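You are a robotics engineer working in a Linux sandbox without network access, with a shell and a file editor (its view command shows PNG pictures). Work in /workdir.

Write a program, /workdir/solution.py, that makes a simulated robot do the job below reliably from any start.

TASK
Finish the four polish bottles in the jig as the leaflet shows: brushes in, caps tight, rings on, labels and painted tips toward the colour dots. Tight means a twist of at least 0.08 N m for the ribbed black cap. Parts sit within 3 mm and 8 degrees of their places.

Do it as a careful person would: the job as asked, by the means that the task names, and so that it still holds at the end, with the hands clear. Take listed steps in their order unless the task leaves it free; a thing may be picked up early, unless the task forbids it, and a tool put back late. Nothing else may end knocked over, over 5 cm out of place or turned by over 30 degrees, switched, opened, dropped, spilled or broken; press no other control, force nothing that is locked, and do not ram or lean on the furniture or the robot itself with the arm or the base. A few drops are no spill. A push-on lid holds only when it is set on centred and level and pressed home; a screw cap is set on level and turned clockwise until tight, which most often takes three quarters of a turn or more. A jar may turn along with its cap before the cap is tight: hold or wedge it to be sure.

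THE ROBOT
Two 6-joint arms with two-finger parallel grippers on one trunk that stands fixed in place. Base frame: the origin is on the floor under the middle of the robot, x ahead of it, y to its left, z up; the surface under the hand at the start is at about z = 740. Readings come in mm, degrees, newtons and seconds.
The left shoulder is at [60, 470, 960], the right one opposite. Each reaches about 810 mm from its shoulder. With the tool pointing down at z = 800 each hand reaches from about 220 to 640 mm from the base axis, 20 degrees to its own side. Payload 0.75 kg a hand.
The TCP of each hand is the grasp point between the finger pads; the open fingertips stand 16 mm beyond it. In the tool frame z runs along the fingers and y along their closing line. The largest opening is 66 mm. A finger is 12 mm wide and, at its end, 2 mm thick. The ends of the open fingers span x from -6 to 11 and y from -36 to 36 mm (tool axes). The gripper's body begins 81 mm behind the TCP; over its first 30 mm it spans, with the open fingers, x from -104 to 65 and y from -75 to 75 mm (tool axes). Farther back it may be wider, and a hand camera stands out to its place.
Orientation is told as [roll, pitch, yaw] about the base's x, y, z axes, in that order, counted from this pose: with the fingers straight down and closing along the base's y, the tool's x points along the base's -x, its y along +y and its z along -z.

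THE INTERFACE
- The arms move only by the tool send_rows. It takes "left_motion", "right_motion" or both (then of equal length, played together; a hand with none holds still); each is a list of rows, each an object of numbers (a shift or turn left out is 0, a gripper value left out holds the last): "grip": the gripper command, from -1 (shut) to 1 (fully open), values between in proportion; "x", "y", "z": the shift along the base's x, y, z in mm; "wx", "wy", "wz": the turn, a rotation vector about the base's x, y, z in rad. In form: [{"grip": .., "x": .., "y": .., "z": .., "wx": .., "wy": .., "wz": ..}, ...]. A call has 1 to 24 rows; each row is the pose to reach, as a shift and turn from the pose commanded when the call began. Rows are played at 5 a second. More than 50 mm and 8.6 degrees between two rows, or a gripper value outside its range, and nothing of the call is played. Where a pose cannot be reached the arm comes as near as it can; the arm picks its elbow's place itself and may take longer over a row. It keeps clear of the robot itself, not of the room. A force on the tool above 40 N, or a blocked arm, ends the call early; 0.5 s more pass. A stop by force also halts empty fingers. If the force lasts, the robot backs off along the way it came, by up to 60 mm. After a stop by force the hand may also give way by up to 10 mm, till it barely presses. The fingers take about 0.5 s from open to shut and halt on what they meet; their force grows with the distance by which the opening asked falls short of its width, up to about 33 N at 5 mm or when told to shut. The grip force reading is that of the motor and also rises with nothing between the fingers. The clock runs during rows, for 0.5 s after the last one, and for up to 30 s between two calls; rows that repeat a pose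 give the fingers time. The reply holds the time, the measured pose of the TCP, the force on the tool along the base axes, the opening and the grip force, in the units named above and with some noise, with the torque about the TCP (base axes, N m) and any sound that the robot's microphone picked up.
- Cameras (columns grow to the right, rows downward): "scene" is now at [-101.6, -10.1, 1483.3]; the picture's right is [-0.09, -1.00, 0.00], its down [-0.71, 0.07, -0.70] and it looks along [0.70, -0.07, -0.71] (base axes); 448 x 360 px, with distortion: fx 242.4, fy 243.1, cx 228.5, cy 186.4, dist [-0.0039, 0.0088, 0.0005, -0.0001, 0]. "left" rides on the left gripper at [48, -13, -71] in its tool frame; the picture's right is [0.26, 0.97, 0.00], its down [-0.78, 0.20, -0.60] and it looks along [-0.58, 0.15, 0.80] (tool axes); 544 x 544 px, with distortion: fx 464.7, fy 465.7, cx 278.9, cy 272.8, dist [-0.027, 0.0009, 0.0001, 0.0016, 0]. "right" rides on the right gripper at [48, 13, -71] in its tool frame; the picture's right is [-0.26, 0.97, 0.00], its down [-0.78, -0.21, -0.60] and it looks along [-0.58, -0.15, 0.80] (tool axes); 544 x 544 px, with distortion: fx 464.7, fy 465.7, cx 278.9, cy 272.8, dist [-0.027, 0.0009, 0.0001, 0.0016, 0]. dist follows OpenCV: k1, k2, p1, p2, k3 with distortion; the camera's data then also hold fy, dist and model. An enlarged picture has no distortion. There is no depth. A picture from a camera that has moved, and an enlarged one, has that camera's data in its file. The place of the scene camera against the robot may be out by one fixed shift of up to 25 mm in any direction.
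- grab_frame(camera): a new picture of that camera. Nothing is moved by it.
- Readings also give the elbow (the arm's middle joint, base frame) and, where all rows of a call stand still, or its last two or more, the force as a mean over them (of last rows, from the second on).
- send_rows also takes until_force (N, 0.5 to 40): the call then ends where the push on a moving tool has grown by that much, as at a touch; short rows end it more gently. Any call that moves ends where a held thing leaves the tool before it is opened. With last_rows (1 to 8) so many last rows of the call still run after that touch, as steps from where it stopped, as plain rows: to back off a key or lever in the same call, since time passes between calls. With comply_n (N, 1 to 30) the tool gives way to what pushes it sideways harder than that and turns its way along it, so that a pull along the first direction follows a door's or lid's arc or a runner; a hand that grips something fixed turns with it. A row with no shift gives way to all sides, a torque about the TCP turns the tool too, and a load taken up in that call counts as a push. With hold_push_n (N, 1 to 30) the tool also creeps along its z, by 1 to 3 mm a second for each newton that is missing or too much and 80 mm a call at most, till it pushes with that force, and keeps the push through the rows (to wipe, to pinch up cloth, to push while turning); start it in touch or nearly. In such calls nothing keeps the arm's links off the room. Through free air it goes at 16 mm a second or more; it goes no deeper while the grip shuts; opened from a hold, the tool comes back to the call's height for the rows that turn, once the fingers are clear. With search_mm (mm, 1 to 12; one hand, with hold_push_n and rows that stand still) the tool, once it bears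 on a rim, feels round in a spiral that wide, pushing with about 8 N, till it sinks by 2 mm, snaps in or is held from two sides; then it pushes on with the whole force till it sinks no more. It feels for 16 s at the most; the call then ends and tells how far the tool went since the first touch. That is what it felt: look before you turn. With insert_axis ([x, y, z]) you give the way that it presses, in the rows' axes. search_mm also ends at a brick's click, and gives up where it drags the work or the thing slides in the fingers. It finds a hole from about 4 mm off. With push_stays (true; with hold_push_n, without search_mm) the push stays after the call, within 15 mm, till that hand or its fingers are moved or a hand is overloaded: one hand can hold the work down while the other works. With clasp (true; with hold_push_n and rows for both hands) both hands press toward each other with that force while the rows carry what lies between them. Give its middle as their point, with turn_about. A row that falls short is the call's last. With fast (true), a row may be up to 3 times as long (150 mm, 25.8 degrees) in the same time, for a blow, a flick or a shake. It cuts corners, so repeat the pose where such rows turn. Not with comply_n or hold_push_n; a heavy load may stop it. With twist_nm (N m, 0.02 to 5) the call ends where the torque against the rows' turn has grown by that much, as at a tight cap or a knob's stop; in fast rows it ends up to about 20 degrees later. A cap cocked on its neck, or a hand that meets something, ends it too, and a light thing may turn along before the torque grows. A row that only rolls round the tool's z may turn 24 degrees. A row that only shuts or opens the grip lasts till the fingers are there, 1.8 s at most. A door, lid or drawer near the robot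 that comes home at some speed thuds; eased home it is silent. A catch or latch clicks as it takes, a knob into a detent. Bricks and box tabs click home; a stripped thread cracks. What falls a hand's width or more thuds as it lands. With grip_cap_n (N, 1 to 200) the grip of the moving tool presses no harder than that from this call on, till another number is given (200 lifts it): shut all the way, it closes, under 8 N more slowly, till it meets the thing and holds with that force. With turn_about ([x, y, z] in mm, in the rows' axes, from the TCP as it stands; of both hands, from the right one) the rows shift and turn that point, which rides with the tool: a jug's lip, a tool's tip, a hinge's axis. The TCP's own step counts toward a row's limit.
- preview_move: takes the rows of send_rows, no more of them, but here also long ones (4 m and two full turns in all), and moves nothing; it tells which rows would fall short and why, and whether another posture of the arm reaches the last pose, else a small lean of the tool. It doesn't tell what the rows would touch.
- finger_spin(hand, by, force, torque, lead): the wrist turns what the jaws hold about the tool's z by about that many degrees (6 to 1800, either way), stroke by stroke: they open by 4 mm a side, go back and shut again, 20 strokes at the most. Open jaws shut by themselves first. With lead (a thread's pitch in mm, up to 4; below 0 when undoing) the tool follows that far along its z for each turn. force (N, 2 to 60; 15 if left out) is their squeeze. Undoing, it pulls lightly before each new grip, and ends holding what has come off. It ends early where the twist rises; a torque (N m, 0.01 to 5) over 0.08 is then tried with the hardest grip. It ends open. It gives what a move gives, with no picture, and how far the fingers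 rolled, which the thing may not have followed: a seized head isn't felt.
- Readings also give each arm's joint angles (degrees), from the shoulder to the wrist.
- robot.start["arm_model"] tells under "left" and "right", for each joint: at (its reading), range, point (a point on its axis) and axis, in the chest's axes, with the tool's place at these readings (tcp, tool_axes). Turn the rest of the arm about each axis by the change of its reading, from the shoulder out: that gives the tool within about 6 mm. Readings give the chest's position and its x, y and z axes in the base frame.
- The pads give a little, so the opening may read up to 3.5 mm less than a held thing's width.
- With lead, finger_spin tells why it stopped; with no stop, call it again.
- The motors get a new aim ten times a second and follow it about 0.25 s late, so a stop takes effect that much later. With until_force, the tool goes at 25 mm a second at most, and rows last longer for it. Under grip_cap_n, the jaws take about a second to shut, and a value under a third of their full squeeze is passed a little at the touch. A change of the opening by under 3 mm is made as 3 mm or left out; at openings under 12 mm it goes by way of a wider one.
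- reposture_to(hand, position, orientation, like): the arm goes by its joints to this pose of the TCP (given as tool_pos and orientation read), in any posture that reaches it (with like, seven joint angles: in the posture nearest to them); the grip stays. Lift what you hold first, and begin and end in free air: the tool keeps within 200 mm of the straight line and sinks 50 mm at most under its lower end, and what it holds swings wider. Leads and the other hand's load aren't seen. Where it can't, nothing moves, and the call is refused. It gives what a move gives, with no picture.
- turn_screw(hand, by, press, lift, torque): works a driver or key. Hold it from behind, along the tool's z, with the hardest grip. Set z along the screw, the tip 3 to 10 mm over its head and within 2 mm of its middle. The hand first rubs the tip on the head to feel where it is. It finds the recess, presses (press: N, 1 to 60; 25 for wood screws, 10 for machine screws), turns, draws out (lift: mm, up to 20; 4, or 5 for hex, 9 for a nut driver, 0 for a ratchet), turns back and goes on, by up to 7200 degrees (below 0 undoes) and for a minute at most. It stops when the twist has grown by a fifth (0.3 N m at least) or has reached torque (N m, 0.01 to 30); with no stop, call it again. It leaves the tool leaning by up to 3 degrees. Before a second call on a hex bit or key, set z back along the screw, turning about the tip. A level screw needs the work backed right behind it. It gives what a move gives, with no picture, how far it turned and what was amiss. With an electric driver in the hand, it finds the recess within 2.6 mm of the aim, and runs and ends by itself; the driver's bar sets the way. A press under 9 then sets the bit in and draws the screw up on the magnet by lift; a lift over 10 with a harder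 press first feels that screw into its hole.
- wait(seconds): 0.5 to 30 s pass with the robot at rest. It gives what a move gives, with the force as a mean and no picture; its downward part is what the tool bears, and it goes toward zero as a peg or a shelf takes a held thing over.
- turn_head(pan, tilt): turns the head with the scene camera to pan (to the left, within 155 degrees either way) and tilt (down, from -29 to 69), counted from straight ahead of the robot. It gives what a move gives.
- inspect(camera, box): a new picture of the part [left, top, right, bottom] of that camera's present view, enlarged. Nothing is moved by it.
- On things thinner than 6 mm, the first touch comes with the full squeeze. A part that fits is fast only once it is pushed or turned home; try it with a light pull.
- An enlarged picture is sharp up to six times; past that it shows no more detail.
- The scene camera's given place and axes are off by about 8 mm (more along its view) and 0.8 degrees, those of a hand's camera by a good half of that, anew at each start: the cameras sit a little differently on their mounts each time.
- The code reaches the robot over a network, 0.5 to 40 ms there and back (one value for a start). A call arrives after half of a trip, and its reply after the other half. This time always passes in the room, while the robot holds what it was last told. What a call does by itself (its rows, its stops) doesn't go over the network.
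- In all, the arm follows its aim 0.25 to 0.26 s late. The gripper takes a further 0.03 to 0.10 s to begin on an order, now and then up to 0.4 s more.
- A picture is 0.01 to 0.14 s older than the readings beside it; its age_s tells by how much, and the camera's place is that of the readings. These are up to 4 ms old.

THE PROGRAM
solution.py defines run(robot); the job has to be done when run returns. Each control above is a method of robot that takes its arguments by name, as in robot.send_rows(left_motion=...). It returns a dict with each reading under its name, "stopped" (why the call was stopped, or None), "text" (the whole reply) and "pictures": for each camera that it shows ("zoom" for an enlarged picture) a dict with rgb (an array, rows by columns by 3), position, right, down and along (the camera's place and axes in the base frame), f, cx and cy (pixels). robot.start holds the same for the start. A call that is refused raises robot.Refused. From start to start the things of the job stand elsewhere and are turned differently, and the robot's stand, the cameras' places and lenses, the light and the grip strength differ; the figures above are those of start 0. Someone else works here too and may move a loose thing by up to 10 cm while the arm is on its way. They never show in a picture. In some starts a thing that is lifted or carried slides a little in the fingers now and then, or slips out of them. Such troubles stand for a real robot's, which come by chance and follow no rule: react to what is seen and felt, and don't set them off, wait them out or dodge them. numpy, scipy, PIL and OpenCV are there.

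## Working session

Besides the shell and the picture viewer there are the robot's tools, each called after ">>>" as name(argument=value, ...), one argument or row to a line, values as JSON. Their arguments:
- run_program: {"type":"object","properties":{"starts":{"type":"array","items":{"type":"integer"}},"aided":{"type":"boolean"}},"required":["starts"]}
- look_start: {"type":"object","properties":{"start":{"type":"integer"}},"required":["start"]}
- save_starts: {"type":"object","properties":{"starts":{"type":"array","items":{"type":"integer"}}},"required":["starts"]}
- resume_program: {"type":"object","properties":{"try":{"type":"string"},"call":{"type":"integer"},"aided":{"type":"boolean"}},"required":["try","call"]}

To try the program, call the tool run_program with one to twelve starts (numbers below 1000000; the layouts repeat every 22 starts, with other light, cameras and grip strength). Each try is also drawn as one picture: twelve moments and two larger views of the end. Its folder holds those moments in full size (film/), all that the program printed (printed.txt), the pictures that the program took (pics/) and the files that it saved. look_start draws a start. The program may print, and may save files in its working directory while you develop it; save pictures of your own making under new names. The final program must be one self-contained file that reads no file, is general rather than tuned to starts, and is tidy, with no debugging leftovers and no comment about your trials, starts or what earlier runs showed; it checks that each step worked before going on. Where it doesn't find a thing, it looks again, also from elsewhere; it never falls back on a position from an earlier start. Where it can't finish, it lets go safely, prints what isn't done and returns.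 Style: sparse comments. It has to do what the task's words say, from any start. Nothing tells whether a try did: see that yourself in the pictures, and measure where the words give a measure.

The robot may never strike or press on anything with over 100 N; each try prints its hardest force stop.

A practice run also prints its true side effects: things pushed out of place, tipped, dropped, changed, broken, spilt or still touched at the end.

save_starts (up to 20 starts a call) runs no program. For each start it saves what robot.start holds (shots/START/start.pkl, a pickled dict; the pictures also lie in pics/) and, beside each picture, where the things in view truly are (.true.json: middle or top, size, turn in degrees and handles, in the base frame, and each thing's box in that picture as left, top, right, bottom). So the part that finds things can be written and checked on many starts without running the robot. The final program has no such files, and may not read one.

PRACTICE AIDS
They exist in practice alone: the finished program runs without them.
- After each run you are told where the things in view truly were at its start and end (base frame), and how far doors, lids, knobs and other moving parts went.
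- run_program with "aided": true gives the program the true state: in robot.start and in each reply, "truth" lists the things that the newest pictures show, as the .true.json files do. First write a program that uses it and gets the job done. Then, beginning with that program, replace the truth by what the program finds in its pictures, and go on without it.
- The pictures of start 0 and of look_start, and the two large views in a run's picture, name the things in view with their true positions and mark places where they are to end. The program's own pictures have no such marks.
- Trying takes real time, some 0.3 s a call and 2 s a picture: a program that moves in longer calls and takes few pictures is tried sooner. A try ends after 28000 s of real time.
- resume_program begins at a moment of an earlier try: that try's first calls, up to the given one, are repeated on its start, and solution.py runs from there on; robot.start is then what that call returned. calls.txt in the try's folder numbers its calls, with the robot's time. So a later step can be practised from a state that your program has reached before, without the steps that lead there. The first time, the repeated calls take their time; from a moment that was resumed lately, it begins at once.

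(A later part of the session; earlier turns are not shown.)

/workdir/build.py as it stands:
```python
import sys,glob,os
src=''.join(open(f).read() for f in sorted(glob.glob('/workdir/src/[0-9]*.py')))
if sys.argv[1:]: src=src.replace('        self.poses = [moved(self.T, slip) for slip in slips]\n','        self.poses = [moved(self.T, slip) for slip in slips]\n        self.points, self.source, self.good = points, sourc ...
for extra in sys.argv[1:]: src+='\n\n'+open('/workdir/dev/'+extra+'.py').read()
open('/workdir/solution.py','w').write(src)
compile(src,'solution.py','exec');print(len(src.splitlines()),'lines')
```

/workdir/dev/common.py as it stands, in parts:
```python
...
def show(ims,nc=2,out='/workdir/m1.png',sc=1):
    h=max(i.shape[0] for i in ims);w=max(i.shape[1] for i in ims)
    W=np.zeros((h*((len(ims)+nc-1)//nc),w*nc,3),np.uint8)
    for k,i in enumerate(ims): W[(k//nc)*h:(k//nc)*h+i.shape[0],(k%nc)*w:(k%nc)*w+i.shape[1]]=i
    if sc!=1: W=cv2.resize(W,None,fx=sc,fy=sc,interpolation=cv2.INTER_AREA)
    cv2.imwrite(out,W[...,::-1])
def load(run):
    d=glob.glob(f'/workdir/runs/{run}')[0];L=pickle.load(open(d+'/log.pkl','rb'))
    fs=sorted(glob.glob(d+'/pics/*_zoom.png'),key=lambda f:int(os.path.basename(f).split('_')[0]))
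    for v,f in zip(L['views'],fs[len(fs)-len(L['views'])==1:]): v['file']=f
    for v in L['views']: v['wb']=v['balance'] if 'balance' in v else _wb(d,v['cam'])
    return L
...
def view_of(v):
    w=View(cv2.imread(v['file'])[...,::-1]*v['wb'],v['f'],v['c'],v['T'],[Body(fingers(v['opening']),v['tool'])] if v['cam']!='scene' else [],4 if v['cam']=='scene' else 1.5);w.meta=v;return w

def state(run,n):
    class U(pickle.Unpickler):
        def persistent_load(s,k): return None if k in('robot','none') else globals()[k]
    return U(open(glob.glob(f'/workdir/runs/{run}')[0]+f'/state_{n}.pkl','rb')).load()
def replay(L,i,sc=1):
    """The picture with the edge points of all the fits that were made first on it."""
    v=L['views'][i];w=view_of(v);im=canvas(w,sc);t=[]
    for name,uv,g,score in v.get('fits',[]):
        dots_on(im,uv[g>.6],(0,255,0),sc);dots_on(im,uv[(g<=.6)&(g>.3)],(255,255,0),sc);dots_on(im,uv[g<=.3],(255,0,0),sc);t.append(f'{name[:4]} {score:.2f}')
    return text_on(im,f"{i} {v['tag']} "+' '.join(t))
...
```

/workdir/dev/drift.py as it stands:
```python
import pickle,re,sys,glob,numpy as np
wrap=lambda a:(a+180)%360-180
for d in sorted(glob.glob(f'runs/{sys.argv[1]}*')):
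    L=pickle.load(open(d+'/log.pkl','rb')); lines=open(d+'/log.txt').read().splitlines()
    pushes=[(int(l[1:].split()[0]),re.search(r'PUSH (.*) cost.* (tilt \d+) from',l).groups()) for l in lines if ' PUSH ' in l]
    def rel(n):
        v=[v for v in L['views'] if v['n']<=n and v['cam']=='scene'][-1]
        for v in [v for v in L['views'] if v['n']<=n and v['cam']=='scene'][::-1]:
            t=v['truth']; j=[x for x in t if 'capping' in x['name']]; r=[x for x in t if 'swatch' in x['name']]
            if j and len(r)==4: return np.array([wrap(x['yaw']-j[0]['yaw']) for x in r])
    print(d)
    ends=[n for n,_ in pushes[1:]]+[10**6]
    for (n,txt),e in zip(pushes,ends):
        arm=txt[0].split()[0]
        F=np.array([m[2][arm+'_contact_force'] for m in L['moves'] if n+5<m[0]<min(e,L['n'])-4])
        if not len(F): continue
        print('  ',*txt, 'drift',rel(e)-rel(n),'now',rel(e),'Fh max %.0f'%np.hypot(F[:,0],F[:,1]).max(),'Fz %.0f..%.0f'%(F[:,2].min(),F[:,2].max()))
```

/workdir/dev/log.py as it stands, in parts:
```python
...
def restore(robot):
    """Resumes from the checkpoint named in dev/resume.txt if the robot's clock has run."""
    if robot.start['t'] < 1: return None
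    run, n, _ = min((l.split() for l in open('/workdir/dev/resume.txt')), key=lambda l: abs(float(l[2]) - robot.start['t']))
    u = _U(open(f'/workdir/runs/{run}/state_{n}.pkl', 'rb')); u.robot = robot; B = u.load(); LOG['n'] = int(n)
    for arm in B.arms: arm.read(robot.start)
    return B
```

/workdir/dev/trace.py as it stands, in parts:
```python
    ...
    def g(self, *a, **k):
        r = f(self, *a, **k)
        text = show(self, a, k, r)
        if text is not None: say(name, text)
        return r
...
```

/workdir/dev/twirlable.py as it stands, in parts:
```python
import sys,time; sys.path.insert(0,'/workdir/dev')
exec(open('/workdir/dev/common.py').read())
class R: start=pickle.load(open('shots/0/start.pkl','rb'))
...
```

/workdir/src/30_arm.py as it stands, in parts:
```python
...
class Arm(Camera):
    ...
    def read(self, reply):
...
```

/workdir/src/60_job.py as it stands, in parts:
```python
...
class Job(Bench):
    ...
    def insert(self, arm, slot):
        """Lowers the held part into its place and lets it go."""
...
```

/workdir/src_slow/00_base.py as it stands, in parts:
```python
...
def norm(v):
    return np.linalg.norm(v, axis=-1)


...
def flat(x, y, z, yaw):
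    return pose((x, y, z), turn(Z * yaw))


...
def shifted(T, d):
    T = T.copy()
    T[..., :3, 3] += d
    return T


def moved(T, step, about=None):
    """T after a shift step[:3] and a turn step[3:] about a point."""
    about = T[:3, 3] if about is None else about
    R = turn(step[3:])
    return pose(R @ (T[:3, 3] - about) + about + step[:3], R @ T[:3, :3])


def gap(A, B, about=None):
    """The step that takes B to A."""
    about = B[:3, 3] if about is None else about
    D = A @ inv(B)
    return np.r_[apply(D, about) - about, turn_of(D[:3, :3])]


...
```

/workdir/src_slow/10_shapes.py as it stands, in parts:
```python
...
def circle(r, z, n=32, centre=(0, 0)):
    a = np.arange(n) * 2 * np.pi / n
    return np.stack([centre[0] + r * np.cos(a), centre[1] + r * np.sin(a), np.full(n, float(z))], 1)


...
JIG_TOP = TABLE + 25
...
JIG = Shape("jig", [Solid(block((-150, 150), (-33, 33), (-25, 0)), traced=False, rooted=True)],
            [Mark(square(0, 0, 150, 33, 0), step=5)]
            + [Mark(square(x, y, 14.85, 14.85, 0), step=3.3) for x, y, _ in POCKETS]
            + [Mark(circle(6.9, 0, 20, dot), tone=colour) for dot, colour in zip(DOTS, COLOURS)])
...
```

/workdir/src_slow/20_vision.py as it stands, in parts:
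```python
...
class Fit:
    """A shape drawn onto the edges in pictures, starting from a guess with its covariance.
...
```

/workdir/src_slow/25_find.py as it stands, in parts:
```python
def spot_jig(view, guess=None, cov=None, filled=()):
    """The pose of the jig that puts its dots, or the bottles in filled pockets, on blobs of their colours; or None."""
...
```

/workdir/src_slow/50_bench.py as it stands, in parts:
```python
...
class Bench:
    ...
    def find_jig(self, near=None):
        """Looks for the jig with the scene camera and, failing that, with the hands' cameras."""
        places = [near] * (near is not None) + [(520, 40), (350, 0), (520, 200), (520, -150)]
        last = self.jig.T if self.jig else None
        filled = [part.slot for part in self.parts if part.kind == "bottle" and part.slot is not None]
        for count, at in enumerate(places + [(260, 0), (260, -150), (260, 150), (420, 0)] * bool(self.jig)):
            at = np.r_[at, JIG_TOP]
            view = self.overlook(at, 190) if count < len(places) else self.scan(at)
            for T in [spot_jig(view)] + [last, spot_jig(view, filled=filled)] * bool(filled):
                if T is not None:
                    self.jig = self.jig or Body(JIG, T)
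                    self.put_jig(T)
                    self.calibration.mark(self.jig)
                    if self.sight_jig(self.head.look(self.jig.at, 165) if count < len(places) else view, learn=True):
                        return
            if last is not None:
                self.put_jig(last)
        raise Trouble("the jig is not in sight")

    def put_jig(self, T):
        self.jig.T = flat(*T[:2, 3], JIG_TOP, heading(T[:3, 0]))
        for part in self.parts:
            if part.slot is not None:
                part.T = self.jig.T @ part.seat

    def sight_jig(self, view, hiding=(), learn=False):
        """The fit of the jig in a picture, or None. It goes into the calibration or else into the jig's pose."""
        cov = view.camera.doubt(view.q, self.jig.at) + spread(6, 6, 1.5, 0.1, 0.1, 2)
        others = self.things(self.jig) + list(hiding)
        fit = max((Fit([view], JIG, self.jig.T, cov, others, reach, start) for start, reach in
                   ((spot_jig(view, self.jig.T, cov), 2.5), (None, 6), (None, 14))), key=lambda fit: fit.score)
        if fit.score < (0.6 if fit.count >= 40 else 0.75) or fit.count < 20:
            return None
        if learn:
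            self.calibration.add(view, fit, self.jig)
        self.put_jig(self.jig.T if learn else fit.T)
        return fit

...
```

```bash
cd /workdir; grep -v "shove\|line miss" runs/065_start2128/log.txt | cut -c1-190 | head -120; python3 dev/drift.py 065
```

```text
[1275 1914s v0] == <lambda> [] real 0
[1275 1914s v0] == bring_jig [] real 0
[1277 1918s v1] BEFORE ([344.0, -19.0, 752.0], -120.0, 0) [(-120.0, 0), (-119.0, 0), (-120.0, 0), (-118.0, 0)] [-120.0, -120.0, -120.0, -120.0]
[1279 1918s v3] find_jig (346.8,-20.2,765.0) yaw -120 tilt 0.0 remote 10 [([344.0, -19.0, 752.0], -120.0, 0)]
[1282 1918s v6] find_boards (583.9,308.2,748.0) yaw 1 tilt 0.0 | (578.6,-245.2,748.0) yaw -0 tilt 0.0 racked 0
[1282 1918s v6] PUSH left 4 shift [-21.13  96.84  -5.38] cost 0.5 tilt 24 from (346.8,-20.2,765.0) yaw -120 tilt 0.0 astray 440 home [ 549.23  -54.36 -167.67]
[1285 1930s v7]    hover sight left 0.96 n53 change [0.4 0.3 0.1 0.  0.  0.2] sd [0.3 0.1 0.4 0.2 0.2 0.2]
[1322 1963s v7]   expect (441.8,-49.5,765.0) yaw -125 tilt 0.0
[1322 1963s v7] == push [] real 56
[1325 1967s v9] sight_jig scene FAILED
[1326 1967s v10] find_jig (425.9,-66.3,765.0) yaw -134 tilt 0.0 remote 121 [([423.0, -65.0, 752.0], -134.0, 0)]
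[1329 1974s v11] sight_seated 0.79 n31 [-1.3  0.2  1.1  0.7  0.2  2.3] 0.8 slant 14 true [np.float64(2.0)]
[1329 1974s v11] confirm OK pin-ring 0 [([491.0, 17.0, 790.0], -132.0, 0)] jig [([423.0, -65.0, 752.0], -134.0, 0)]
[1329 1974s v11] == g [] real 62
[1332 1984s v12] sight_seated 0.89 n31 [-0.4  0.5 -1.3 -0.4 -0.5  3.3] 0.6 slant 13 true [np.float64(3.0)]
[1332 1984s v12] confirm OK tea-ring 1 [([441.0, -34.0, 790.0], -131.0, 0)] jig [([423.0, -65.0, 752.0], -134.0, 0)]
[1332 1984s v12] == g [] real 68
[1334 1988s v13] sight_seated 0.73 n33 [-0.5  0.8 -0.1 -0.3  0.2 -0.8] 0.3 slant 12 true [np.float64(-1.0)]
[1334 1988s v13] confirm OK pur-ring 2 [([392.0, -84.0, 790.0], -135.0, 0)] jig [([423.0, -65.0, 752.0], -134.0, 0)]
[1334 1988s v13] == g [] real 71
[1336 1992s v14] sight_seated 0.91 n38 [-0.2  1.3 -0.1 -0.3 -0.8 -0.4] 0.1 slant 6 true [np.float64(-1.0)]
[1336 1992s v14] confirm OK ora-ring 3 [([342.0, -135.0, 790.0], -135.0, 0)] jig [([423.0, -65.0, 752.0], -134.0, 0)]
[1336 1992s v14] == g [] real 74
[1336 1992s v14] PUSH left 2 shift [ -3.37  41.31 -20.66] cost 0.5 tilt 24 from (426.6,-66.1,765.0) yaw -134 tilt 0.0 astray 270 home [ 549.23  -54.36 -167.67]
[1340 2005s v15]    hover sight left 0.96 n55 change [ 0.1 -0.3  0.5  0.  -0.   0.2] sd [0.3 0.2 0.4 0.1 0.2 0.1]
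[1364 2029s v15]   expect (459.0,-92.7,765.0) yaw -155 tilt 0.0
[1364 2029s v15] == push [] real 107
[1367 2034s v17] sight_jig scene FAILED
[1368 2034s v18] sight_jig scene FAILED
[1370 2034s v20] sight_jig scene FAILED
[1371 2034s v21] sight_jig scene FAILED
[1373 2034s v23] sight_jig scene FAILED
[1374 2034s v24] sight_jig scene FAILED
[1376 2034s v26] sight_jig scene FAILED
[1378 2034s v28] sight_jig scene FAILED
[1379 2034s v29] sight_jig scene FAILED
[1382 2041s v30] find_jig (454.8,-98.4,765.0) yaw -152 tilt 0.0 remote 162 [([451.0, -99.0, 752.0], -152.0, 0)]
[1385 2051s v31] sight_seated 0.89 n30 [-0.6  0.4  0.9  0.6  0.5  3.2] 0.7 slant 13 true [np.float64(3.0)]
[1385 2051s v31] confirm OK pin-ring 0 [([541.0, -41.0, 790.0], -149.0, 0)] jig [([451.0, -99.0, 752.0], -152.0, 0)]
[1385 2051s v31] == g [] real 121
[1387 2055s v32] sight_seated 0.91 n31 [-0.6  0.7 -1.4 -0.7 -0.1  5.9] 0.6 slant 12 true [np.float64(6.0)]
[1387 2055s v32] TROUBLE g [] the ring does not sit right
[1387 2055s v32] == g [] real 124
[1389 2059s v33] sight_seated 0.76 n35 [ 0.   1.  -0.4 -0.2 -0.5 -1.5] 0.2 slant 13 true [np.float64(-1.0)]
[1389 2059s v33] confirm OK pur-ring 2 [([416.0, -108.0, 790.0], -153.0, 0)] jig [([451.0, -99.0, 752.0], -152.0, 0)]
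[1389 2059s v33] == g [] real 127
[1391 2062s v34] sight_seated 0.69 n35 [-0.   0.9  1.  -0.3 -0.4 -2. ] 0.6 slant 13 true [np.float64(-1.0)]
[1391 2062s v34] confirm OK ora-ring 3 [([353.0, -142.0, 790.0], -153.0, 0)] jig [([451.0, -99.0, 752.0], -152.0, 0)]
[1391 2062s v34] == g [] real 130
[1391 2062s v34] plan tea-ring right final True cost 1.4 w 28.0 open 44 tilt 0/0 to (488.3,-86.0,790.0) yaw -152 tilt 0.0
[1399 2080s v35] grasp tea-ring (485.8,-84.7,789.5) yaw -146 tilt 0.1 opening 26.9 held [ 1.11  0.   -0.51]
[1404 2086s v35] twirl 
[1407 2090s v36] sight_seated 0.85 n34 [-0.6  0.3 -0.4 -0.1  0.9 -0.2] 0.6 slant 10 true [np.float64(-0.0)]
[1407 2090s v36] confirm OK tea-ring 1 [([478.0, -75.0, 790.0], -152.0, 0)] jig [([451.0, -99.0, 752.0], -152.0, 0)]
[1407 2090s v36] == advance ['ring', 1] real 145
[1407 2090s v36] PUSH right 11 shift [-52.22  -7.79 -13.04] cost 0.0 tilt 12 from (454.8,-100.3,765.0) yaw -152 tilt 0.0 astray 217 home [ 549.23  -54.36 -167.67]
[1411 2104s v37]    hover sight right 0.95 n45 change [-0.3  0.1  0.6  0.1 -0.1 -0.2] sd [0.2 0.3 0.4 0.2 0.2 0.1]
[1444 2134s v37]   expect (497.2,-69.0,765.0) yaw -165 tilt 0.0
[1444 2134s v37] == push [] real 181
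[1447 2138s v39] find_jig (495.9,-68.0,765.0) yaw -160 tilt 0.0 remote 230 [([493.0, -67.0, 752.0], -160.0, 0)]
[1450 2144s v40] sight_seated 0.80 n31 [-1.4  0.1  0.9 -0.1  0.3  3.2] 1.1 slant 16 true [np.float64(3.0)]
[1450 2144s v40] confirm OK pin-ring 0 [([590.0, -22.0, 790.0], -157.0, 0)] jig [([493.0, -67.0, 752.0], -160.0, 0)]
[1450 2144s v40] == g [] real 188
[1452 2148s v41] sight_seated 0.78 n32 [-0.4 -0.6  0.3 -0.1  0.9  1.1] 1.0 slant 15 true [np.float64(1.0)]
[1452 2148s v41] confirm OK tea-ring 1 [([523.0, -47.0, 790.0], -159.0, 0)] jig [([493.0, -67.0, 752.0], -160.0, 0)]
[1452 2148s v41] == g [] real 191
[1454 2152s v42] sight_seated 0.66 n32 [-0.7 -0.3  0.2 -0.   0.3 -1. ] 1.3 slant 15 true [np.float64(-1.0)]
[1454 2152s v42] confirm OK pur-ring 2 [([455.0, -72.0, 790.0], -161.0, 0)] jig [([493.0, -67.0, 752.0], -160.0, 0)]
[1454 2152s v42] == g [] real 194
[1456 2155s v43] sight_seated 0.88 n25 [-0.2  0.1 -1.4 -0.4  0.2 -1.2] 0.9 slant 13 true [np.float64(-1.0)]
[1456 2155s v43] confirm OK ora-ring 3 [([389.0, -98.0, 790.0], -161.0, 0)] jig [([493.0, -67.0, 752.0], -160.0, 0)]
[1456 2155s v43] == g [] real 197
[1456 2155s v43] PUSH right 11 shift [-52.22  -7.79 -13.04] cost 0.0 tilt 12 from (496.4,-68.2,765.0) yaw -160 tilt 0.0 astray 112 home [ 549.23  -54.36 -167.67]
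[1459 2167s v44]    hover sight right 0.96 n50 change [-0.5  0.1  0.3  0.1 -0.1 -0.1] sd [0.2 0.2 0.5 0.2 0.2 0.1]
[1487 2193s v44]   expect (542.4,-42.8,765.0) yaw -173 tilt 0.0
[1487 2193s v44] == push [] real 231
[1490 2197s v46] find_jig (538.4,-38.3,765.0) yaw -169 tilt 0.0 remote 301 [([535.0, -37.0, 752.0], -169.0, 0)]
[1494 2208s v47] sight_seated 0.57 n35 [-0.3  0.1 -1.3  0.2  0.3  4.5] 2.4 slant 19 true [np.float64(3.0)]
[1496 2211s v48] sight_seated 0.56 n35 [-0.5  0.  -0.4  1.1 -0.3  3.7] 1.6 slant 18 true [np.float64(3.0)]
[1496 2211s v48] confirm OK pin-ring 0 [([638.0, -8.0, 790.0], -166.0, 0)] jig [([535.0, -37.0, 752.0], -169.0, 0)]
[1496 2211s v48] == g [] real 242
[1498 2214s v49] sight_seated 0.81 n33 [-0.4 -0.7 -0.2 -0.4  1.2  2.1] 0.6 slant 7 true [np.float64(2.0)]
[1498 2214s v49] confirm OK tea-ring 1 [([568.0, -23.0, 790.0], -167.0, 0)] jig [([535.0, -37.0, 752.0], -169.0, 0)]
[1498 2214s v49] == g [] real 245
[1500 2218s v50] sight_seated 0.87 n30 [-1.2 -1.2 -1.3 -0.1 -0.6 -0.2] 0.2 slant 13 true [np.float64(-0.0)]
[1500 2218s v50] confirm OK pur-ring 2 [([498.0, -38.0, 790.0], -169.0, 0)] jig [([535.0, -37.0, 752.0], -169.0, 0)]
[1500 2218s v50] == g [] real 248
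[1502 2221s v51] sight_seated 0.79 n29 [-0.9 -1.3 -1.   0.  -0.7 -0.9] 0.2 slant 13 true [np.float64(-1.0)]
[1502 2221s v51] confirm OK ora-ring 3 [([427.0, -52.0, 790.0], -170.0, 0)] jig [([535.0, -37.0, 752.0], -169.0, 0)]
[1502 2221s v51] == g [] real 251
[1505 2231s v52] AFTER ([535.0, -37.0, 752.0], -169.0, 0) [(-166.0, 0), (-167.0, 0), (-169.0, 0), (-170.0, 0)] [-169.0, -169.0, -169.0, -169.0] astray 39
[1505 2231s v52] == return_jig [] real 254
[1505 2231s v52] == park [] real 254
[1505 2231s v52] == park [] real 254
[1505 2231s v52] END real 254 cpu 46
runs/065_start2128
   left 4 shift [-21.13  96.84  -5.38] tilt 24 drift [ 2.  2. -1. -3.] now [ 2.  3. -1. -1.] Fh max 22 Fz -6..6
   left 2 shift [ -3.37  41.31 -20.66] tilt 24 drift [1. 3. 0. 0.] now [ 3.  6. -1. -1.] Fh max 26 Fz -5..5
   right 11 shift [-52.22  -7.79 -13.04] tilt 12 drift [ 0. -5.  0.  0.] now [ 3.  1. -1. -1.] Fh max 23 Fz -6..14
   right 11 shift [-52.22  -7.79 -13.04] tilt 12 drift [0. 1. 1. 0.] now [ 3.  2.  0. -1.] Fh max 23 Fz -6..10
```

```bash
cd /workdir && grep -n "def spot_jig" -A48 src/25_find.py; python3 - <<'EOF'
exec(open('/workdir/dev/common.py').read())
L=load('065*')
show([replay(L,i,1) for i in (7,8,15,16,17,29)],3)
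print([ (i,L['views'][i]['tag']) for i in range(7,31)])
EOF
```

```text
3:def spot_jig(view, guess=None, cov=None, filled=()):
4-    """The pose of the jig that puts its dots, or the bottles in filled pockets, on blobs of their colours; or None."""
5-    spots = []
6-    for slot, colour in enumerate(COLOURS):
7-        uv, area = view.blobs(colour, 15)
8-        anchor, least, most = (POCKETS[slot] + Z * 12, 250, 2000) if slot in filled else (DOTS[slot], 60, 300)
9-        places = view.on_level(uv, JIG_TOP + anchor[2])
10-        slant = np.abs(view.rays(uv)[:, 2]) / (view.rays(uv) @ view.T[:3, 2])
11-        size = area / view.scale(places) ** 2 / slant
12-        near = True if guess is None else norm(places - apply(guess, anchor)) < 60
13-        keep = (size > least) & (size < most) & near
14-        spots.append([None] + [(slot, pixel, place @ (1, 1j, 0), anchor @ (1, 1j, 0))
15-                               for pixel, place in zip(uv[keep], places[keep])][:6])
16-    best = (1, None)
17-    for choice in itertools.product(*spots):
18-        if choice.count(None) < (2 if guess is None else 3):
19-            have, uv, places, anchors = map(np.array, zip(*filter(None, choice)))
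20-            spin, origin = np.linalg.lstsq(np.c_[anchors, np.ones(len(have))], places, rcond=None)[0]
21-            miss = np.abs(places - origin - spin * anchors).max()
22-            worth = len(have) - miss / (8 if filled else 4) - 6 * abs(abs(spin) - 1)
23-            if worth > best[0]:
24-                best = (worth, flat(origin.real, origin.imag, JIG_TOP, np.angle(spin, deg=True)), have, uv)
25-    if best[1] is None:
26-        return None
27-    _, T, have, uv = best
28-    if guess is None:
29-        return T
30-    T, prior = guess, np.linalg.inv(cov)
31-    for _ in range(5):
32-        points = apply(T, DOTS[have])
33-        J = np.vstack([pixel_motion(view, points, np.tile(n, (len(have), 1)), T[:3, 3]) for n in np.eye(2)])
34-        miss = (uv - view.project(points)).T.ravel()
35-        T = moved(T, np.linalg.solve(J.T @ J + prior, J.T @ miss - prior @ gap(T, guess, T[:3, 3])))
36-    return T
37-
38-
39-def spot_board(view, shape, others, last=None):
40-    """Fits a board to the largest patch of wood; its brushes, or else its last pose, tell which way round it lies."""
41-    wood = cv2.morphologyEx(np.uint8(view.tone("wood") > 0.5), cv2.MORPH_OPEN, np.ones((5, 5)))
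42-    patches = cv2.findContours(wood, cv2.RETR_EXTERNAL, cv2.CHAIN_APPROX_SIMPLE)[0]
43-    if not patches:
44-        return None
45-    border = view.on_level(max(patches, key=cv2.contourArea)[:, 0], TABLE + 8)
46-    (x, y), (a, b), yaw = cv2.minAreaRect(np.float32(border[:, :2]))
47-    cov = spread(20, 20, 8, 1, 1, 5)
48-    fits = [Fit([view], shape, flat(x, y, TABLE + 8, yaw + 90 * (b > a) + flip), cov, others, 25) for flip in (0, 180)]
49-    if last:
50-        best = max(fits, key=lambda fit: fit.T[:3, 0] @ last.T[:3, 0])
51-    else:
[(7, 'overlook'), (8, 'find_jig'), (9, 'find_jig'), (10, 'watch'), (11, 'watch'), (12, 'watch'), (13, 'watch'), (14, 'push'), (15, 'overlook'), (16, 'find_jig'), (17, 'find_jig'), (18, 'overlook'), (19, 'find_jig'), (20, 'find_jig'), (21, 'overlook'), (22, 'find_jig'), (23, 'find_jig'), (24, 'overlook'), (25, 'find_jig'), (26, 'overlook'), (27, 'find_jig'), (28, 'find_jig'), (29, 'watch'), (30, 'watch')]
```

View /workdir/m1.png

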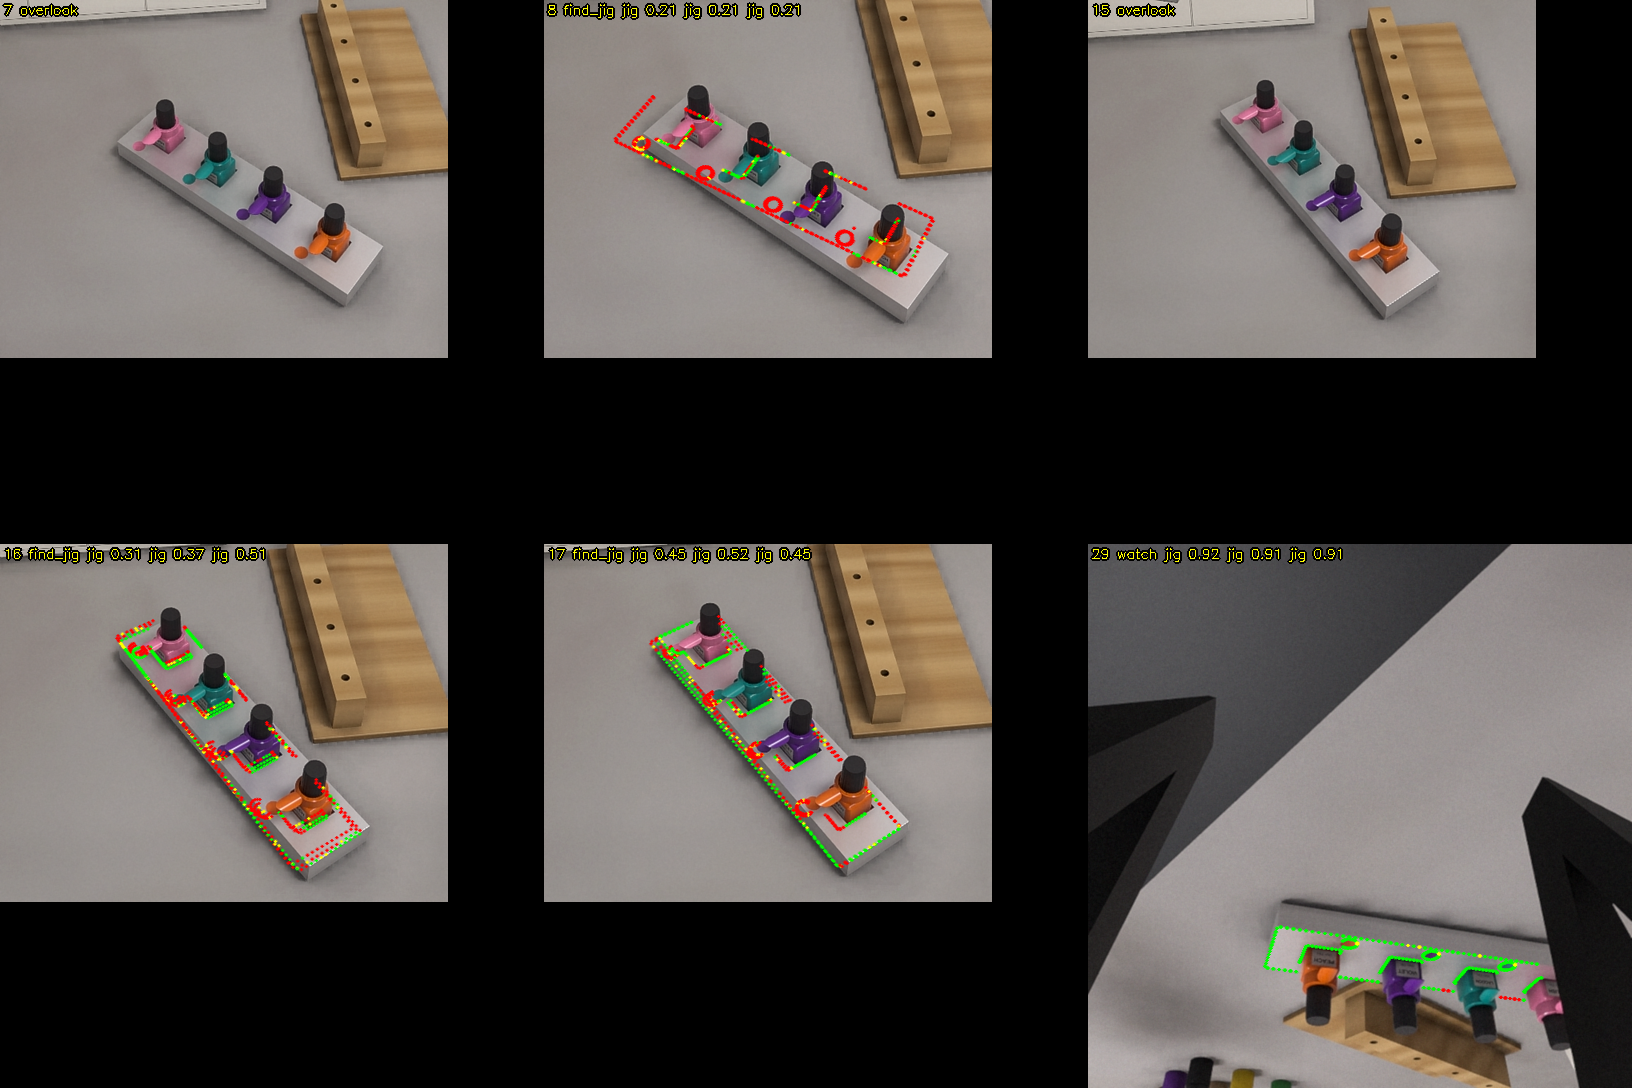

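```bash
cd /workdir && cat > dev/fulljig.py <<'EOF'
import sys; sys.path.insert(0,'/workdir/dev')
exec(open('/workdir/dev/common.py').read())
res={l.split()[0]:int(l.split()[1]) for l in open('dev/resume.txt')}
run=sys.argv[1]; key=[k for k in res if k[4:]==run[4:]][0]
L=load(run); B=state(key,res[key]); rng=np.random.default_rng(0)
B.calibration.add=lambda *a:None
last=None
for i,v in enumerate(L['views']):
    if v['n']<res[key] or v['cam']!='scene' or v['tag']!='find_jig': continue
    t=[x for x in v['truth'] if 'capping' in x['name']]
    if not t or (last is not None and last==t[0]['centre']): continue
    last=t[0]['centre']; true=flat(*last[:2],JIG_TOP,t[0]['yaw'])
    w=view_of(v); w.camera=B.head; w.q=None
    out=f'{run} v{i} {last[:2]} {t[0]["yaw"]}:'
    for name,T in (('dots',spot_jig(w)),('filled',spot_jig(w,filled=[0,1,2,3])),*[('guess',moved(true,np.r_[rng.normal(0,7,2),0,0,0,rng.normal(0,3)])) for _ in range(2)]):
        if T is None: out+=f' {name} none |'; continue
        B.put_jig(T); f=B.sight_jig(w,learn=True); g=gap(T,true)
        out+=f' {name} {norm(g[:2]):.0f}/{g[5]:.0f}>'+(f'{f.score:.2f} {norm(gap(f.T,true)[:2]):.0f}/{gap(f.T,true)[5]:.0f}' if f else 'FAIL')+' |'
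    print(out,flush=True)
EOF
for r in 061_start2112 061_start2115 061_start2117 061_start2120 061_start2122 061_start2125 061_start2128 061_start2130 065_start2128; do python3 dev/fulljig.py $r > /tmp/fj_$r.txt 2>&1 & done; wait; cat /tmp/fj_*.txt; cat /tmp/fj_*.txt | grep -o FAIL | wc -l
```

```text
061_start2112 v144 [326.0, 24.0] -73.0: dots 4/-1>0.97 4/-1 | filled 3/-1>0.97 4/-1 | guess 1/2>0.98 4/-1 | guess 4/1>0.96 4/-1 |
061_start2112 v150 [421.0, 53.0] -47.0: dots 5/-0>0.96 4/-0 | filled 2/1>0.94 4/-0 | guess 11/-2>0.92 4/-0 | guess 10/0>0.91 4/-0 |
061_start2112 v153 [476.0, 93.0] -47.0: dots 6/-0>0.96 4/-1 | filled 3/-0>0.93 4/-1 | guess 16/-4>0.77 4/-0 | guess 6/-1>0.88 4/-0 |
061_start2112 v156 [506.0, 61.0] -48.0: dots 5/0>0.96 4/0 | filled 2/0>0.93 4/0 | guess 8/-0>0.89 4/0 | guess 11/1>0.93 4/0 |
061_start2112 v159 [526.0, 82.0] -37.0: dots 5/0>0.96 3/0 | filled 2/1>0.95 3/0 | guess 6/-2>0.96 3/0 | guess 7/1>0.92 3/0 |
061_start2115 v135 [348.0, -3.0] -76.0: dots 8/-0>0.97 9/-0 | filled 13/-0>0.96 9/-0 | guess 1/2>0.94 9/-0 | guess 4/1>0.94 9/-0 |
061_start2115 v141 [441.0, 24.0] -67.0: dots 9/-1>0.95 10/-1 | filled 14/-0>0.93 10/-1 | guess 11/-2>0.92 10/-1 | guess 10/0>0.94 10/-1 |
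061_start2115 v144 [489.0, 36.0] -87.0: dots 8/-0>0.96 9/-0 | filled 12/-0>0.92 9/-0 | guess 16/-4>0.93 9/-0 | guess 6/-1>0.95 9/-0 |
061_start2115 v147 [561.0, 42.0] -84.0: dots 8/0>0.96 10/0 | filled 11/0>0.96 10/0 | guess 8/-0>0.93 10/0 | guess 11/1>0.92 10/0 |
061_start2117 v141 [353.0, -24.0] 65.0: dots 1/0>0.99 2/0 | filled 3/-1>0.99 2/-0 | guess 1/2>0.99 2/0 | guess 4/1>0.98 2/0 |
061_start2117 v147 [391.0, -45.0] 48.0: dots 1/1>0.99 2/1 | filled 4/1>0.99 2/1 | guess 11/-2>0.95 2/1 | guess 10/0>0.94 2/1 |
061_start2117 v150 [399.0, -53.0] 43.0: dots 1/1>0.99 1/1 | filled 4/1>0.99 1/1 | guess 16/-4>0.89 1/1 | guess 6/-1>0.97 1/1 |
061_start2117 v153 [401.0, -52.0] 44.0: dots 1/0>0.99 1/-0 | filled 4/0>0.99 1/-0 | guess 8/-0>0.96 1/-0 | guess 11/1>0.97 1/-0 |
061_start2117 v156 [405.0, -56.0] 41.0: dots 1/1>0.99 1/1 | filled 4/1>0.98 1/1 | guess 6/-2>0.97 1/1 | guess 7/1>0.96 1/1 |
061_start2117 v159 [406.0, -55.0] 41.0: dots 1/1>0.99 2/1 | filled 4/1>0.99 2/1 | guess 7/-0>0.97 2/1 | guess 4/1>0.97 2/1 |
061_start2117 v162 [400.0, -60.0] 42.0: dots 1/0>0.99 2/0 | filled 3/0>0.98 2/0 | guess 5/2>0.98 2/0 | guess 14/5>0.95 2/0 |
061_start2117 v165 [404.0, -56.0] 42.0: dots 1/0>0.99 1/0 | filled 3/0>0.98 1/0 | guess 11/1>0.95 1/0 | guess 10/6>0.91 1/0 |
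061_start2117 v168 [405.0, -55.0] 42.0: dots 1/-0>0.99 2/0 | filled 3/-0>0.98 2/0 | guess 16/1>0.94 2/0 | guess 8/2>0.96 2/0 |
061_start2117 v171 [375.0, -28.0] 49.0: dots 1/0>0.99 2/0 | filled 4/0>0.99 2/0 | guess 9/1>0.93 2/0 | guess 10/-2>0.93 2/0 |
061_start2117 v174 [377.0, -21.0] 48.0: dots 1/-0>0.99 2/-0 | filled 4/-0>0.99 1/-0 | guess 9/5>0.91 1/-0 | guess 4/-1>0.99 2/-0 |
061_start2117 v177 [379.0, -14.0] 46.0: dots 1/1>0.99 1/1 | filled 5/1>0.98 1/1 | guess 14/2>0.92 1/1 | guess 15/2>0.88 1/1 |
061_start2117 v180 [412.0, -41.0] 44.0: dots 1/1>0.99 2/1 | filled 3/1>0.99 2/1 | guess 8/5>0.97 2/1 | guess 10/3>0.93 2/1 |
061_start2117 v190 [485.0, 29.0] 44.0: dots 1/0>0.99 1/0 | filled 4/-0>0.98 1/0 | guess 14/1>0.87 1/0 | guess 5/-3>0.95 1/0 |
061_start2117 v193 [517.0, 74.0] 34.0: dots 2/-0>0.99 2/0 | filled 4/1>0.98 2/0 | guess 10/2>0.90 2/0 | guess 10/5>0.94 2/0 |
061_start2117 v196 [527.0, 60.0] 40.0: dots 2/1>0.98 1/1 | filled 3/1>0.97 2/1 | guess 11/-1>0.89 2/1 | guess 5/3>0.95 2/1 |
061_start2120 v150 [357.0, 14.0] -68.0: dots 1/-1>0.96 2/-1 | filled 6/-0>0.95 2/-1 | guess 1/2>0.94 2/-1 | guess 4/1>0.92 2/-1 |
061_start2120 v156 [413.0, 50.0] -43.0: dots 1/0>0.96 2/0 | filled 5/0>0.95 1/0 | guess 11/-2>0.92 1/0 | guess 10/0>0.92 2/0 |
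061_start2120 v159 [440.0, 87.0] -25.0: dots 1/0>0.98 1/0 | filled 5/0>0.97 1/0 | guess 16/-4>0.82 1/0 | guess 6/-1>0.95 1/0 |
061_start2120 v162 [464.0, 140.0] -19.0: dots 1/-0>0.98 1/-0 | filled 4/0>0.97 1/-0 | guess 8/-0>0.97 1/-0 | guess 11/1>0.93 1/-0 |
061_start2120 v165 [508.0, 123.0] -19.0: dots 2/0>0.98 2/0 | filled 4/0>0.96 2/0 | guess 6/-2>0.94 2/0 | guess 7/1>0.94 2/0 |
061_start2120 v168 [556.0, 94.0] -9.0: dots 1/0>0.96 2/0 | filled 4/0>0.97 2/0 | guess 7/-0>0.97 2/0 | guess 4/1>0.96 2/0 |
061_start2122 v133 [348.0, 10.0] 120.0: dots 20/-0>FAIL | filled 4/2>0.95 2/1 | guess 1/2>0.97 2/1 | guess 4/1>0.95 2/1 |
061_start2122 v140 [439.0, 46.0] 125.0: dots none | filled 3/2>0.95 2/0 | guess 11/-2>FAIL | guess 10/0>0.62 12/-0 |
061_start2122 v144 [473.0, 67.0] 125.0: dots none | filled 3/3>0.94 2/0 | guess 16/-4>0.65 13/0 | guess 6/-1>FAIL |
061_start2122 v148 [495.0, 15.0] 135.0: dots none | filled 4/2>0.96 2/-0 | guess 8/-0>0.94 2/-0 | guess 11/1>0.66 6/-0 |
061_start2122 v151 [520.0, -38.0] 145.0: dots none | filled 7/0>0.96 3/0 | guess 6/-2>0.89 3/0 | guess 7/1>FAIL |
061_start2122 v155 [534.0, -19.0] 147.0: dots none | filled 5/-0>0.95 3/-0 | guess 7/-0>FAIL | guess 4/1>0.94 3/-0 |
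061_start2125 v147 [345.0, -21.0] 68.0: dots 34/1>FAIL | filled 2/1>0.98 4/-0 | guess 1/2>0.99 4/-0 | guess 4/1>0.95 4/-0 |
061_start2125 v154 [385.0, -42.0] 51.0: dots 4/-0>0.99 3/-0 | filled 3/-0>0.98 3/-0 | guess 11/-2>0.96 3/-0 | guess 10/0>0.89 3/-0 |
061_start2125 v157 [421.0, 30.0] 37.0: dots 4/-0>0.99 3/-0 | filled 4/1>0.98 3/-0 | guess 16/-4>0.90 3/-0 | guess 6/-1>0.94 3/-0 |
061_start2125 v160 [460.0, 68.0] 28.0: dots 4/0>0.99 3/1 | filled 2/1>0.98 3/1 | guess 8/-0>0.95 3/1 | guess 11/1>0.96 2/1 |
061_start2125 v163 [531.0, 107.0] 18.0: dots 4/-0>0.98 3/-0 | filled 4/1>0.94 3/-0 | guess 6/-2>0.95 3/-0 | guess 7/1>0.92 3/-0 |
061_start2125 v166 [525.0, 156.0] -4.0: dots 4/1>0.96 2/1 | filled 3/1>0.97 2/1 | guess 7/-0>0.94 2/1 | guess 4/1>0.98 2/1 |
061_start2125 v169 [523.0, 133.0] -4.0: dots 4/0>0.98 2/0 | filled 2/0>0.97 2/0 | guess 5/2>0.95 2/0 | guess 14/5>0.90 2/0 |
061_start2128 v135 [344.0, -19.0] -120.0: dots none | filled 4/1>0.98 3/-0 | guess 1/2>0.98 3/-0 | guess 4/1>0.96 3/-0 |
061_start2128 v141 [431.0, -61.0] -127.0: dots 4/-0>0.99 3/-0 | filled 2/-0>0.98 3/-0 | guess 11/-2>0.93 3/-0 | guess 10/0>0.90 3/-0 |
061_start2128 v144 [465.0, -94.0] -146.0: dots none | filled 5/-0>FAIL | guess 16/-4>FAIL | guess 6/-1>0.91 2/0 |
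061_start2128 v147 [443.0, -46.0] -168.0: dots none | filled 4/0>0.94 3/0 | guess 8/-0>FAIL | guess 11/1>0.95 3/0 |
061_start2128 v151 [548.0, -28.0] -168.0: dots none | filled 4/-0>0.93 3/-0 | guess 6/-2>0.93 3/-0 | guess 7/1>0.92 3/-0 |
061_start2128 v154 [552.0, -49.0] -170.0: dots none | filled 4/0>0.92 3/0 | guess 7/-0>0.91 3/0 | guess 4/1>0.98 3/0 |
061_start2130 v144 [349.0, -23.0] 65.0: dots 6/-0>0.99 6/-0 | filled 3/-1>0.98 6/-0 | guess 1/2>0.99 6/-0 | guess 4/1>0.97 6/-0 |
061_start2130 v150 [368.0, 58.0] 50.0: dots 6/0>0.99 5/0 | filled 9/1>0.98 5/0 | guess 11/-2>0.95 5/0 | guess 10/0>0.88 5/0 |
061_start2130 v153 [390.0, 39.0] 40.0: dots 6/-0>0.98 5/-0 | filled 8/0>0.98 5/-0 | guess 16/-4>0.91 5/-0 | guess 6/-1>0.93 5/-0 |
061_start2130 v156 [468.0, 105.0] 41.0: dots 6/-0>0.99 5/-0 | filled 8/0>0.97 5/-0 | guess 8/-0>0.93 5/-0 | guess 11/1>0.97 5/-0 |
061_start2130 v159 [494.0, 152.0] 30.0: dots 7/-0>0.98 6/0 | filled 7/1>0.97 6/0 | guess 6/-2>0.96 6/0 | guess 7/1>0.89 6/0 |
061_start2130 v162 [477.0, 202.0] 8.0: dots 6/0>0.93 5/0 | filled 9/1>0.90 5/0 | guess 7/-0>0.90 5/0 | guess 4/1>0.89 5/0 |
061_start2130 v165 [481.0, 156.0] 11.0: dots 7/-0>0.98 6/-0 | filled 8/0>0.95 6/-0 | guess 5/2>0.96 6/-0 | guess 14/5>0.94 6/-0 |
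061_start2130 v168 [590.0, 186.0] 11.0: dots 6/0>0.97 5/0 | filled 9/-0>0.93 5/0 | guess 11/1>0.97 5/0 | guess 10/6>0.90 5/0 |
065_start2128 v2 [344.0, -19.0] -120.0: dots none | filled 4/1>0.97 3/-0 | guess 1/2>0.98 3/-0 | guess 4/1>0.96 3/-0 |
065_start2128 v8 [423.0, -65.0] -134.0: dots none | filled 4/-0>0.97 3/-0 | guess 11/-2>0.93 3/-0 | guess 10/0>0.84 3/-0 |
065_start2128 v16 [451.0, -99.0] -152.0: dots none | filled 4/-0>FAIL | guess 16/-4>FAIL | guess 6/-1>0.92 3/0 |
065_start2128 v38 [493.0, -67.0] -160.0: dots none | filled 3/0>0.92 3/0 | guess 8/-0>FAIL | guess 11/1>0.89 3/0 |
065_start2128 v45 [535.0, -37.0] -169.0: dots none | filled 4/0>0.95 3/0 | guess 6/-2>0.93 3/0 | guess 7/1>0.91 3/0 |
12
```

```bash
cd /workdir && python3 - <<'EOF'
p='src/50_bench.py'; s=open(p).read()
def rep(a,b):
    global s
    assert s.count(a)==1,(s.count(a),a); s=s.replace(a,b)
rep("""        fit = max((Fit([view], JIG, self.jig.T, cov, others, reach, start) for start, reach in
                   ((spot_jig(view, self.jig.T, cov), 2.5), (None, 6), (None, 14))), key=lambda fit: fit.score)
""","""        starts = [(spot_jig(view, self.jig.T, cov), 2.5), (None, 6), (None, 14)]
        if view.camera is self.head:
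            starts += [(shifted(self.jig.T, step), 4) for step in np.vstack([circle(6, 0, 6), circle(12, 0, 9)])]
        fit = max((Fit([view], JIG, self.jig.T, cov, others, reach, start) for start, reach in starts),
                  key=lambda fit: fit.score)
""")
rep("""        for count, at in enumerate(places + [(260, 0), (260, -150), (260, 150), (420, 0)] * bool(self.jig)):
""","""        closer = [last[:2, 3], (260, 0), (260, -150), (260, 150), (420, 0)] if self.jig else []
        for count, at in enumerate(places + closer):
""")
open(p,'w').write(s)
EOF
time (for r in 061_start2112 061_start2115 061_start2117 061_start2120 061_start2122 061_start2125 061_start2128 061_start2130 065_start2128; do python3 dev/fulljig.py $r > /tmp/fj_$r.txt 2>&1 & done; wait); cat /tmp/fj_*2122.txt /tmp/fj_*2128.txt; cat /tmp/fj_*.txt | grep -o FAIL | wc -l; cat /tmp/fj_*.txt | grep -o ">0.[0-7][0-9] [0-9]*" | sort | uniq -c
```

```text
061_start2122 v133 [348.0, 10.0] 120.0: dots 20/-0>FAIL | filled 4/2>0.95 2/1 | guess 1/2>0.97 2/1 | guess 4/1>0.95 2/1 |
061_start2122 v140 [439.0, 46.0] 125.0: dots none | filled 3/2>0.95 2/0 | guess 11/-2>0.94 2/-0 | guess 10/0>0.94 2/-0 |
061_start2122 v144 [473.0, 67.0] 125.0: dots none | filled 3/3>0.94 2/0 | guess 16/-4>0.65 13/0 | guess 6/-1>0.92 2/0 |
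061_start2122 v148 [495.0, 15.0] 135.0: dots none | filled 4/2>0.96 2/-0 | guess 8/-0>0.94 2/-0 | guess 11/1>0.86 2/-0 |
061_start2122 v151 [520.0, -38.0] 145.0: dots none | filled 7/0>0.96 3/0 | guess 6/-2>0.89 3/0 | guess 7/1>0.91 3/0 |
061_start2122 v155 [534.0, -19.0] 147.0: dots none | filled 5/-0>0.96 3/-0 | guess 7/-0>0.92 3/-0 | guess 4/1>0.94 3/-0 |
061_start2128 v135 [344.0, -19.0] -120.0: dots none | filled 4/1>0.98 3/-0 | guess 1/2>0.98 3/-0 | guess 4/1>0.96 3/-0 |
061_start2128 v141 [431.0, -61.0] -127.0: dots 4/-0>0.99 3/-0 | filled 2/-0>0.98 3/-0 | guess 11/-2>0.93 3/-0 | guess 10/0>0.91 3/-0 |
061_start2128 v144 [465.0, -94.0] -146.0: dots none | filled 5/-0>0.97 2/0 | guess 16/-4>FAIL | guess 6/-1>0.91 2/0 |
061_start2128 v147 [443.0, -46.0] -168.0: dots none | filled 4/0>0.94 3/0 | guess 8/-0>0.88 3/0 | guess 11/1>0.95 3/0 |
061_start2128 v151 [548.0, -28.0] -168.0: dots none | filled 4/-0>0.93 3/-0 | guess 6/-2>0.93 3/-0 | guess 7/1>0.92 3/-0 |
061_start2128 v154 [552.0, -49.0] -170.0: dots none | filled 4/0>0.92 3/0 | guess 7/-0>0.91 3/0 | guess 4/1>0.98 3/0 |
065_start2128 v2 [344.0, -19.0] -120.0: dots none | filled 4/1>0.97 3/-0 | guess 1/2>0.98 3/-0 | guess 4/1>0.96 3/-0 |
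065_start2128 v8 [423.0, -65.0] -134.0: dots none | filled 4/-0>0.97 3/-0 | guess 11/-2>0.93 3/-0 | guess 10/0>0.84 3/-0 |
065_start2128 v16 [451.0, -99.0] -152.0: dots none | filled 4/-0>0.95 3/0 | guess 16/-4>FAIL | guess 6/-1>0.92 3/0 |
065_start2128 v38 [493.0, -67.0] -160.0: dots none | filled 3/0>0.92 3/0 | guess 8/-0>0.89 3/0 | guess 11/1>0.89 3/0 |
065_start2128 v45 [535.0, -37.0] -169.0: dots none | filled 4/0>0.95 3/0 | guess 6/-2>0.93 3/0 | guess 7/1>0.91 3/0 |
4
      1 >0.65 13
      1 >0.77 4
real	0m52.172s
user	1m33.145s
sys	0m0.468s
```

```bash
cd /workdir && python3 - <<'EOF'
p='src/50_bench.py'; s=open(p).read()
a="[last, spot_jig(view, filled=filled)] * bool(filled)"
assert s.count(a)==1; s=s.replace(a,"[spot_jig(view, filled=filled), last] * bool(filled)")
open(p,'w').write(s)
EOF
python3 build.py log trace back
```

```text
2790 lines
```

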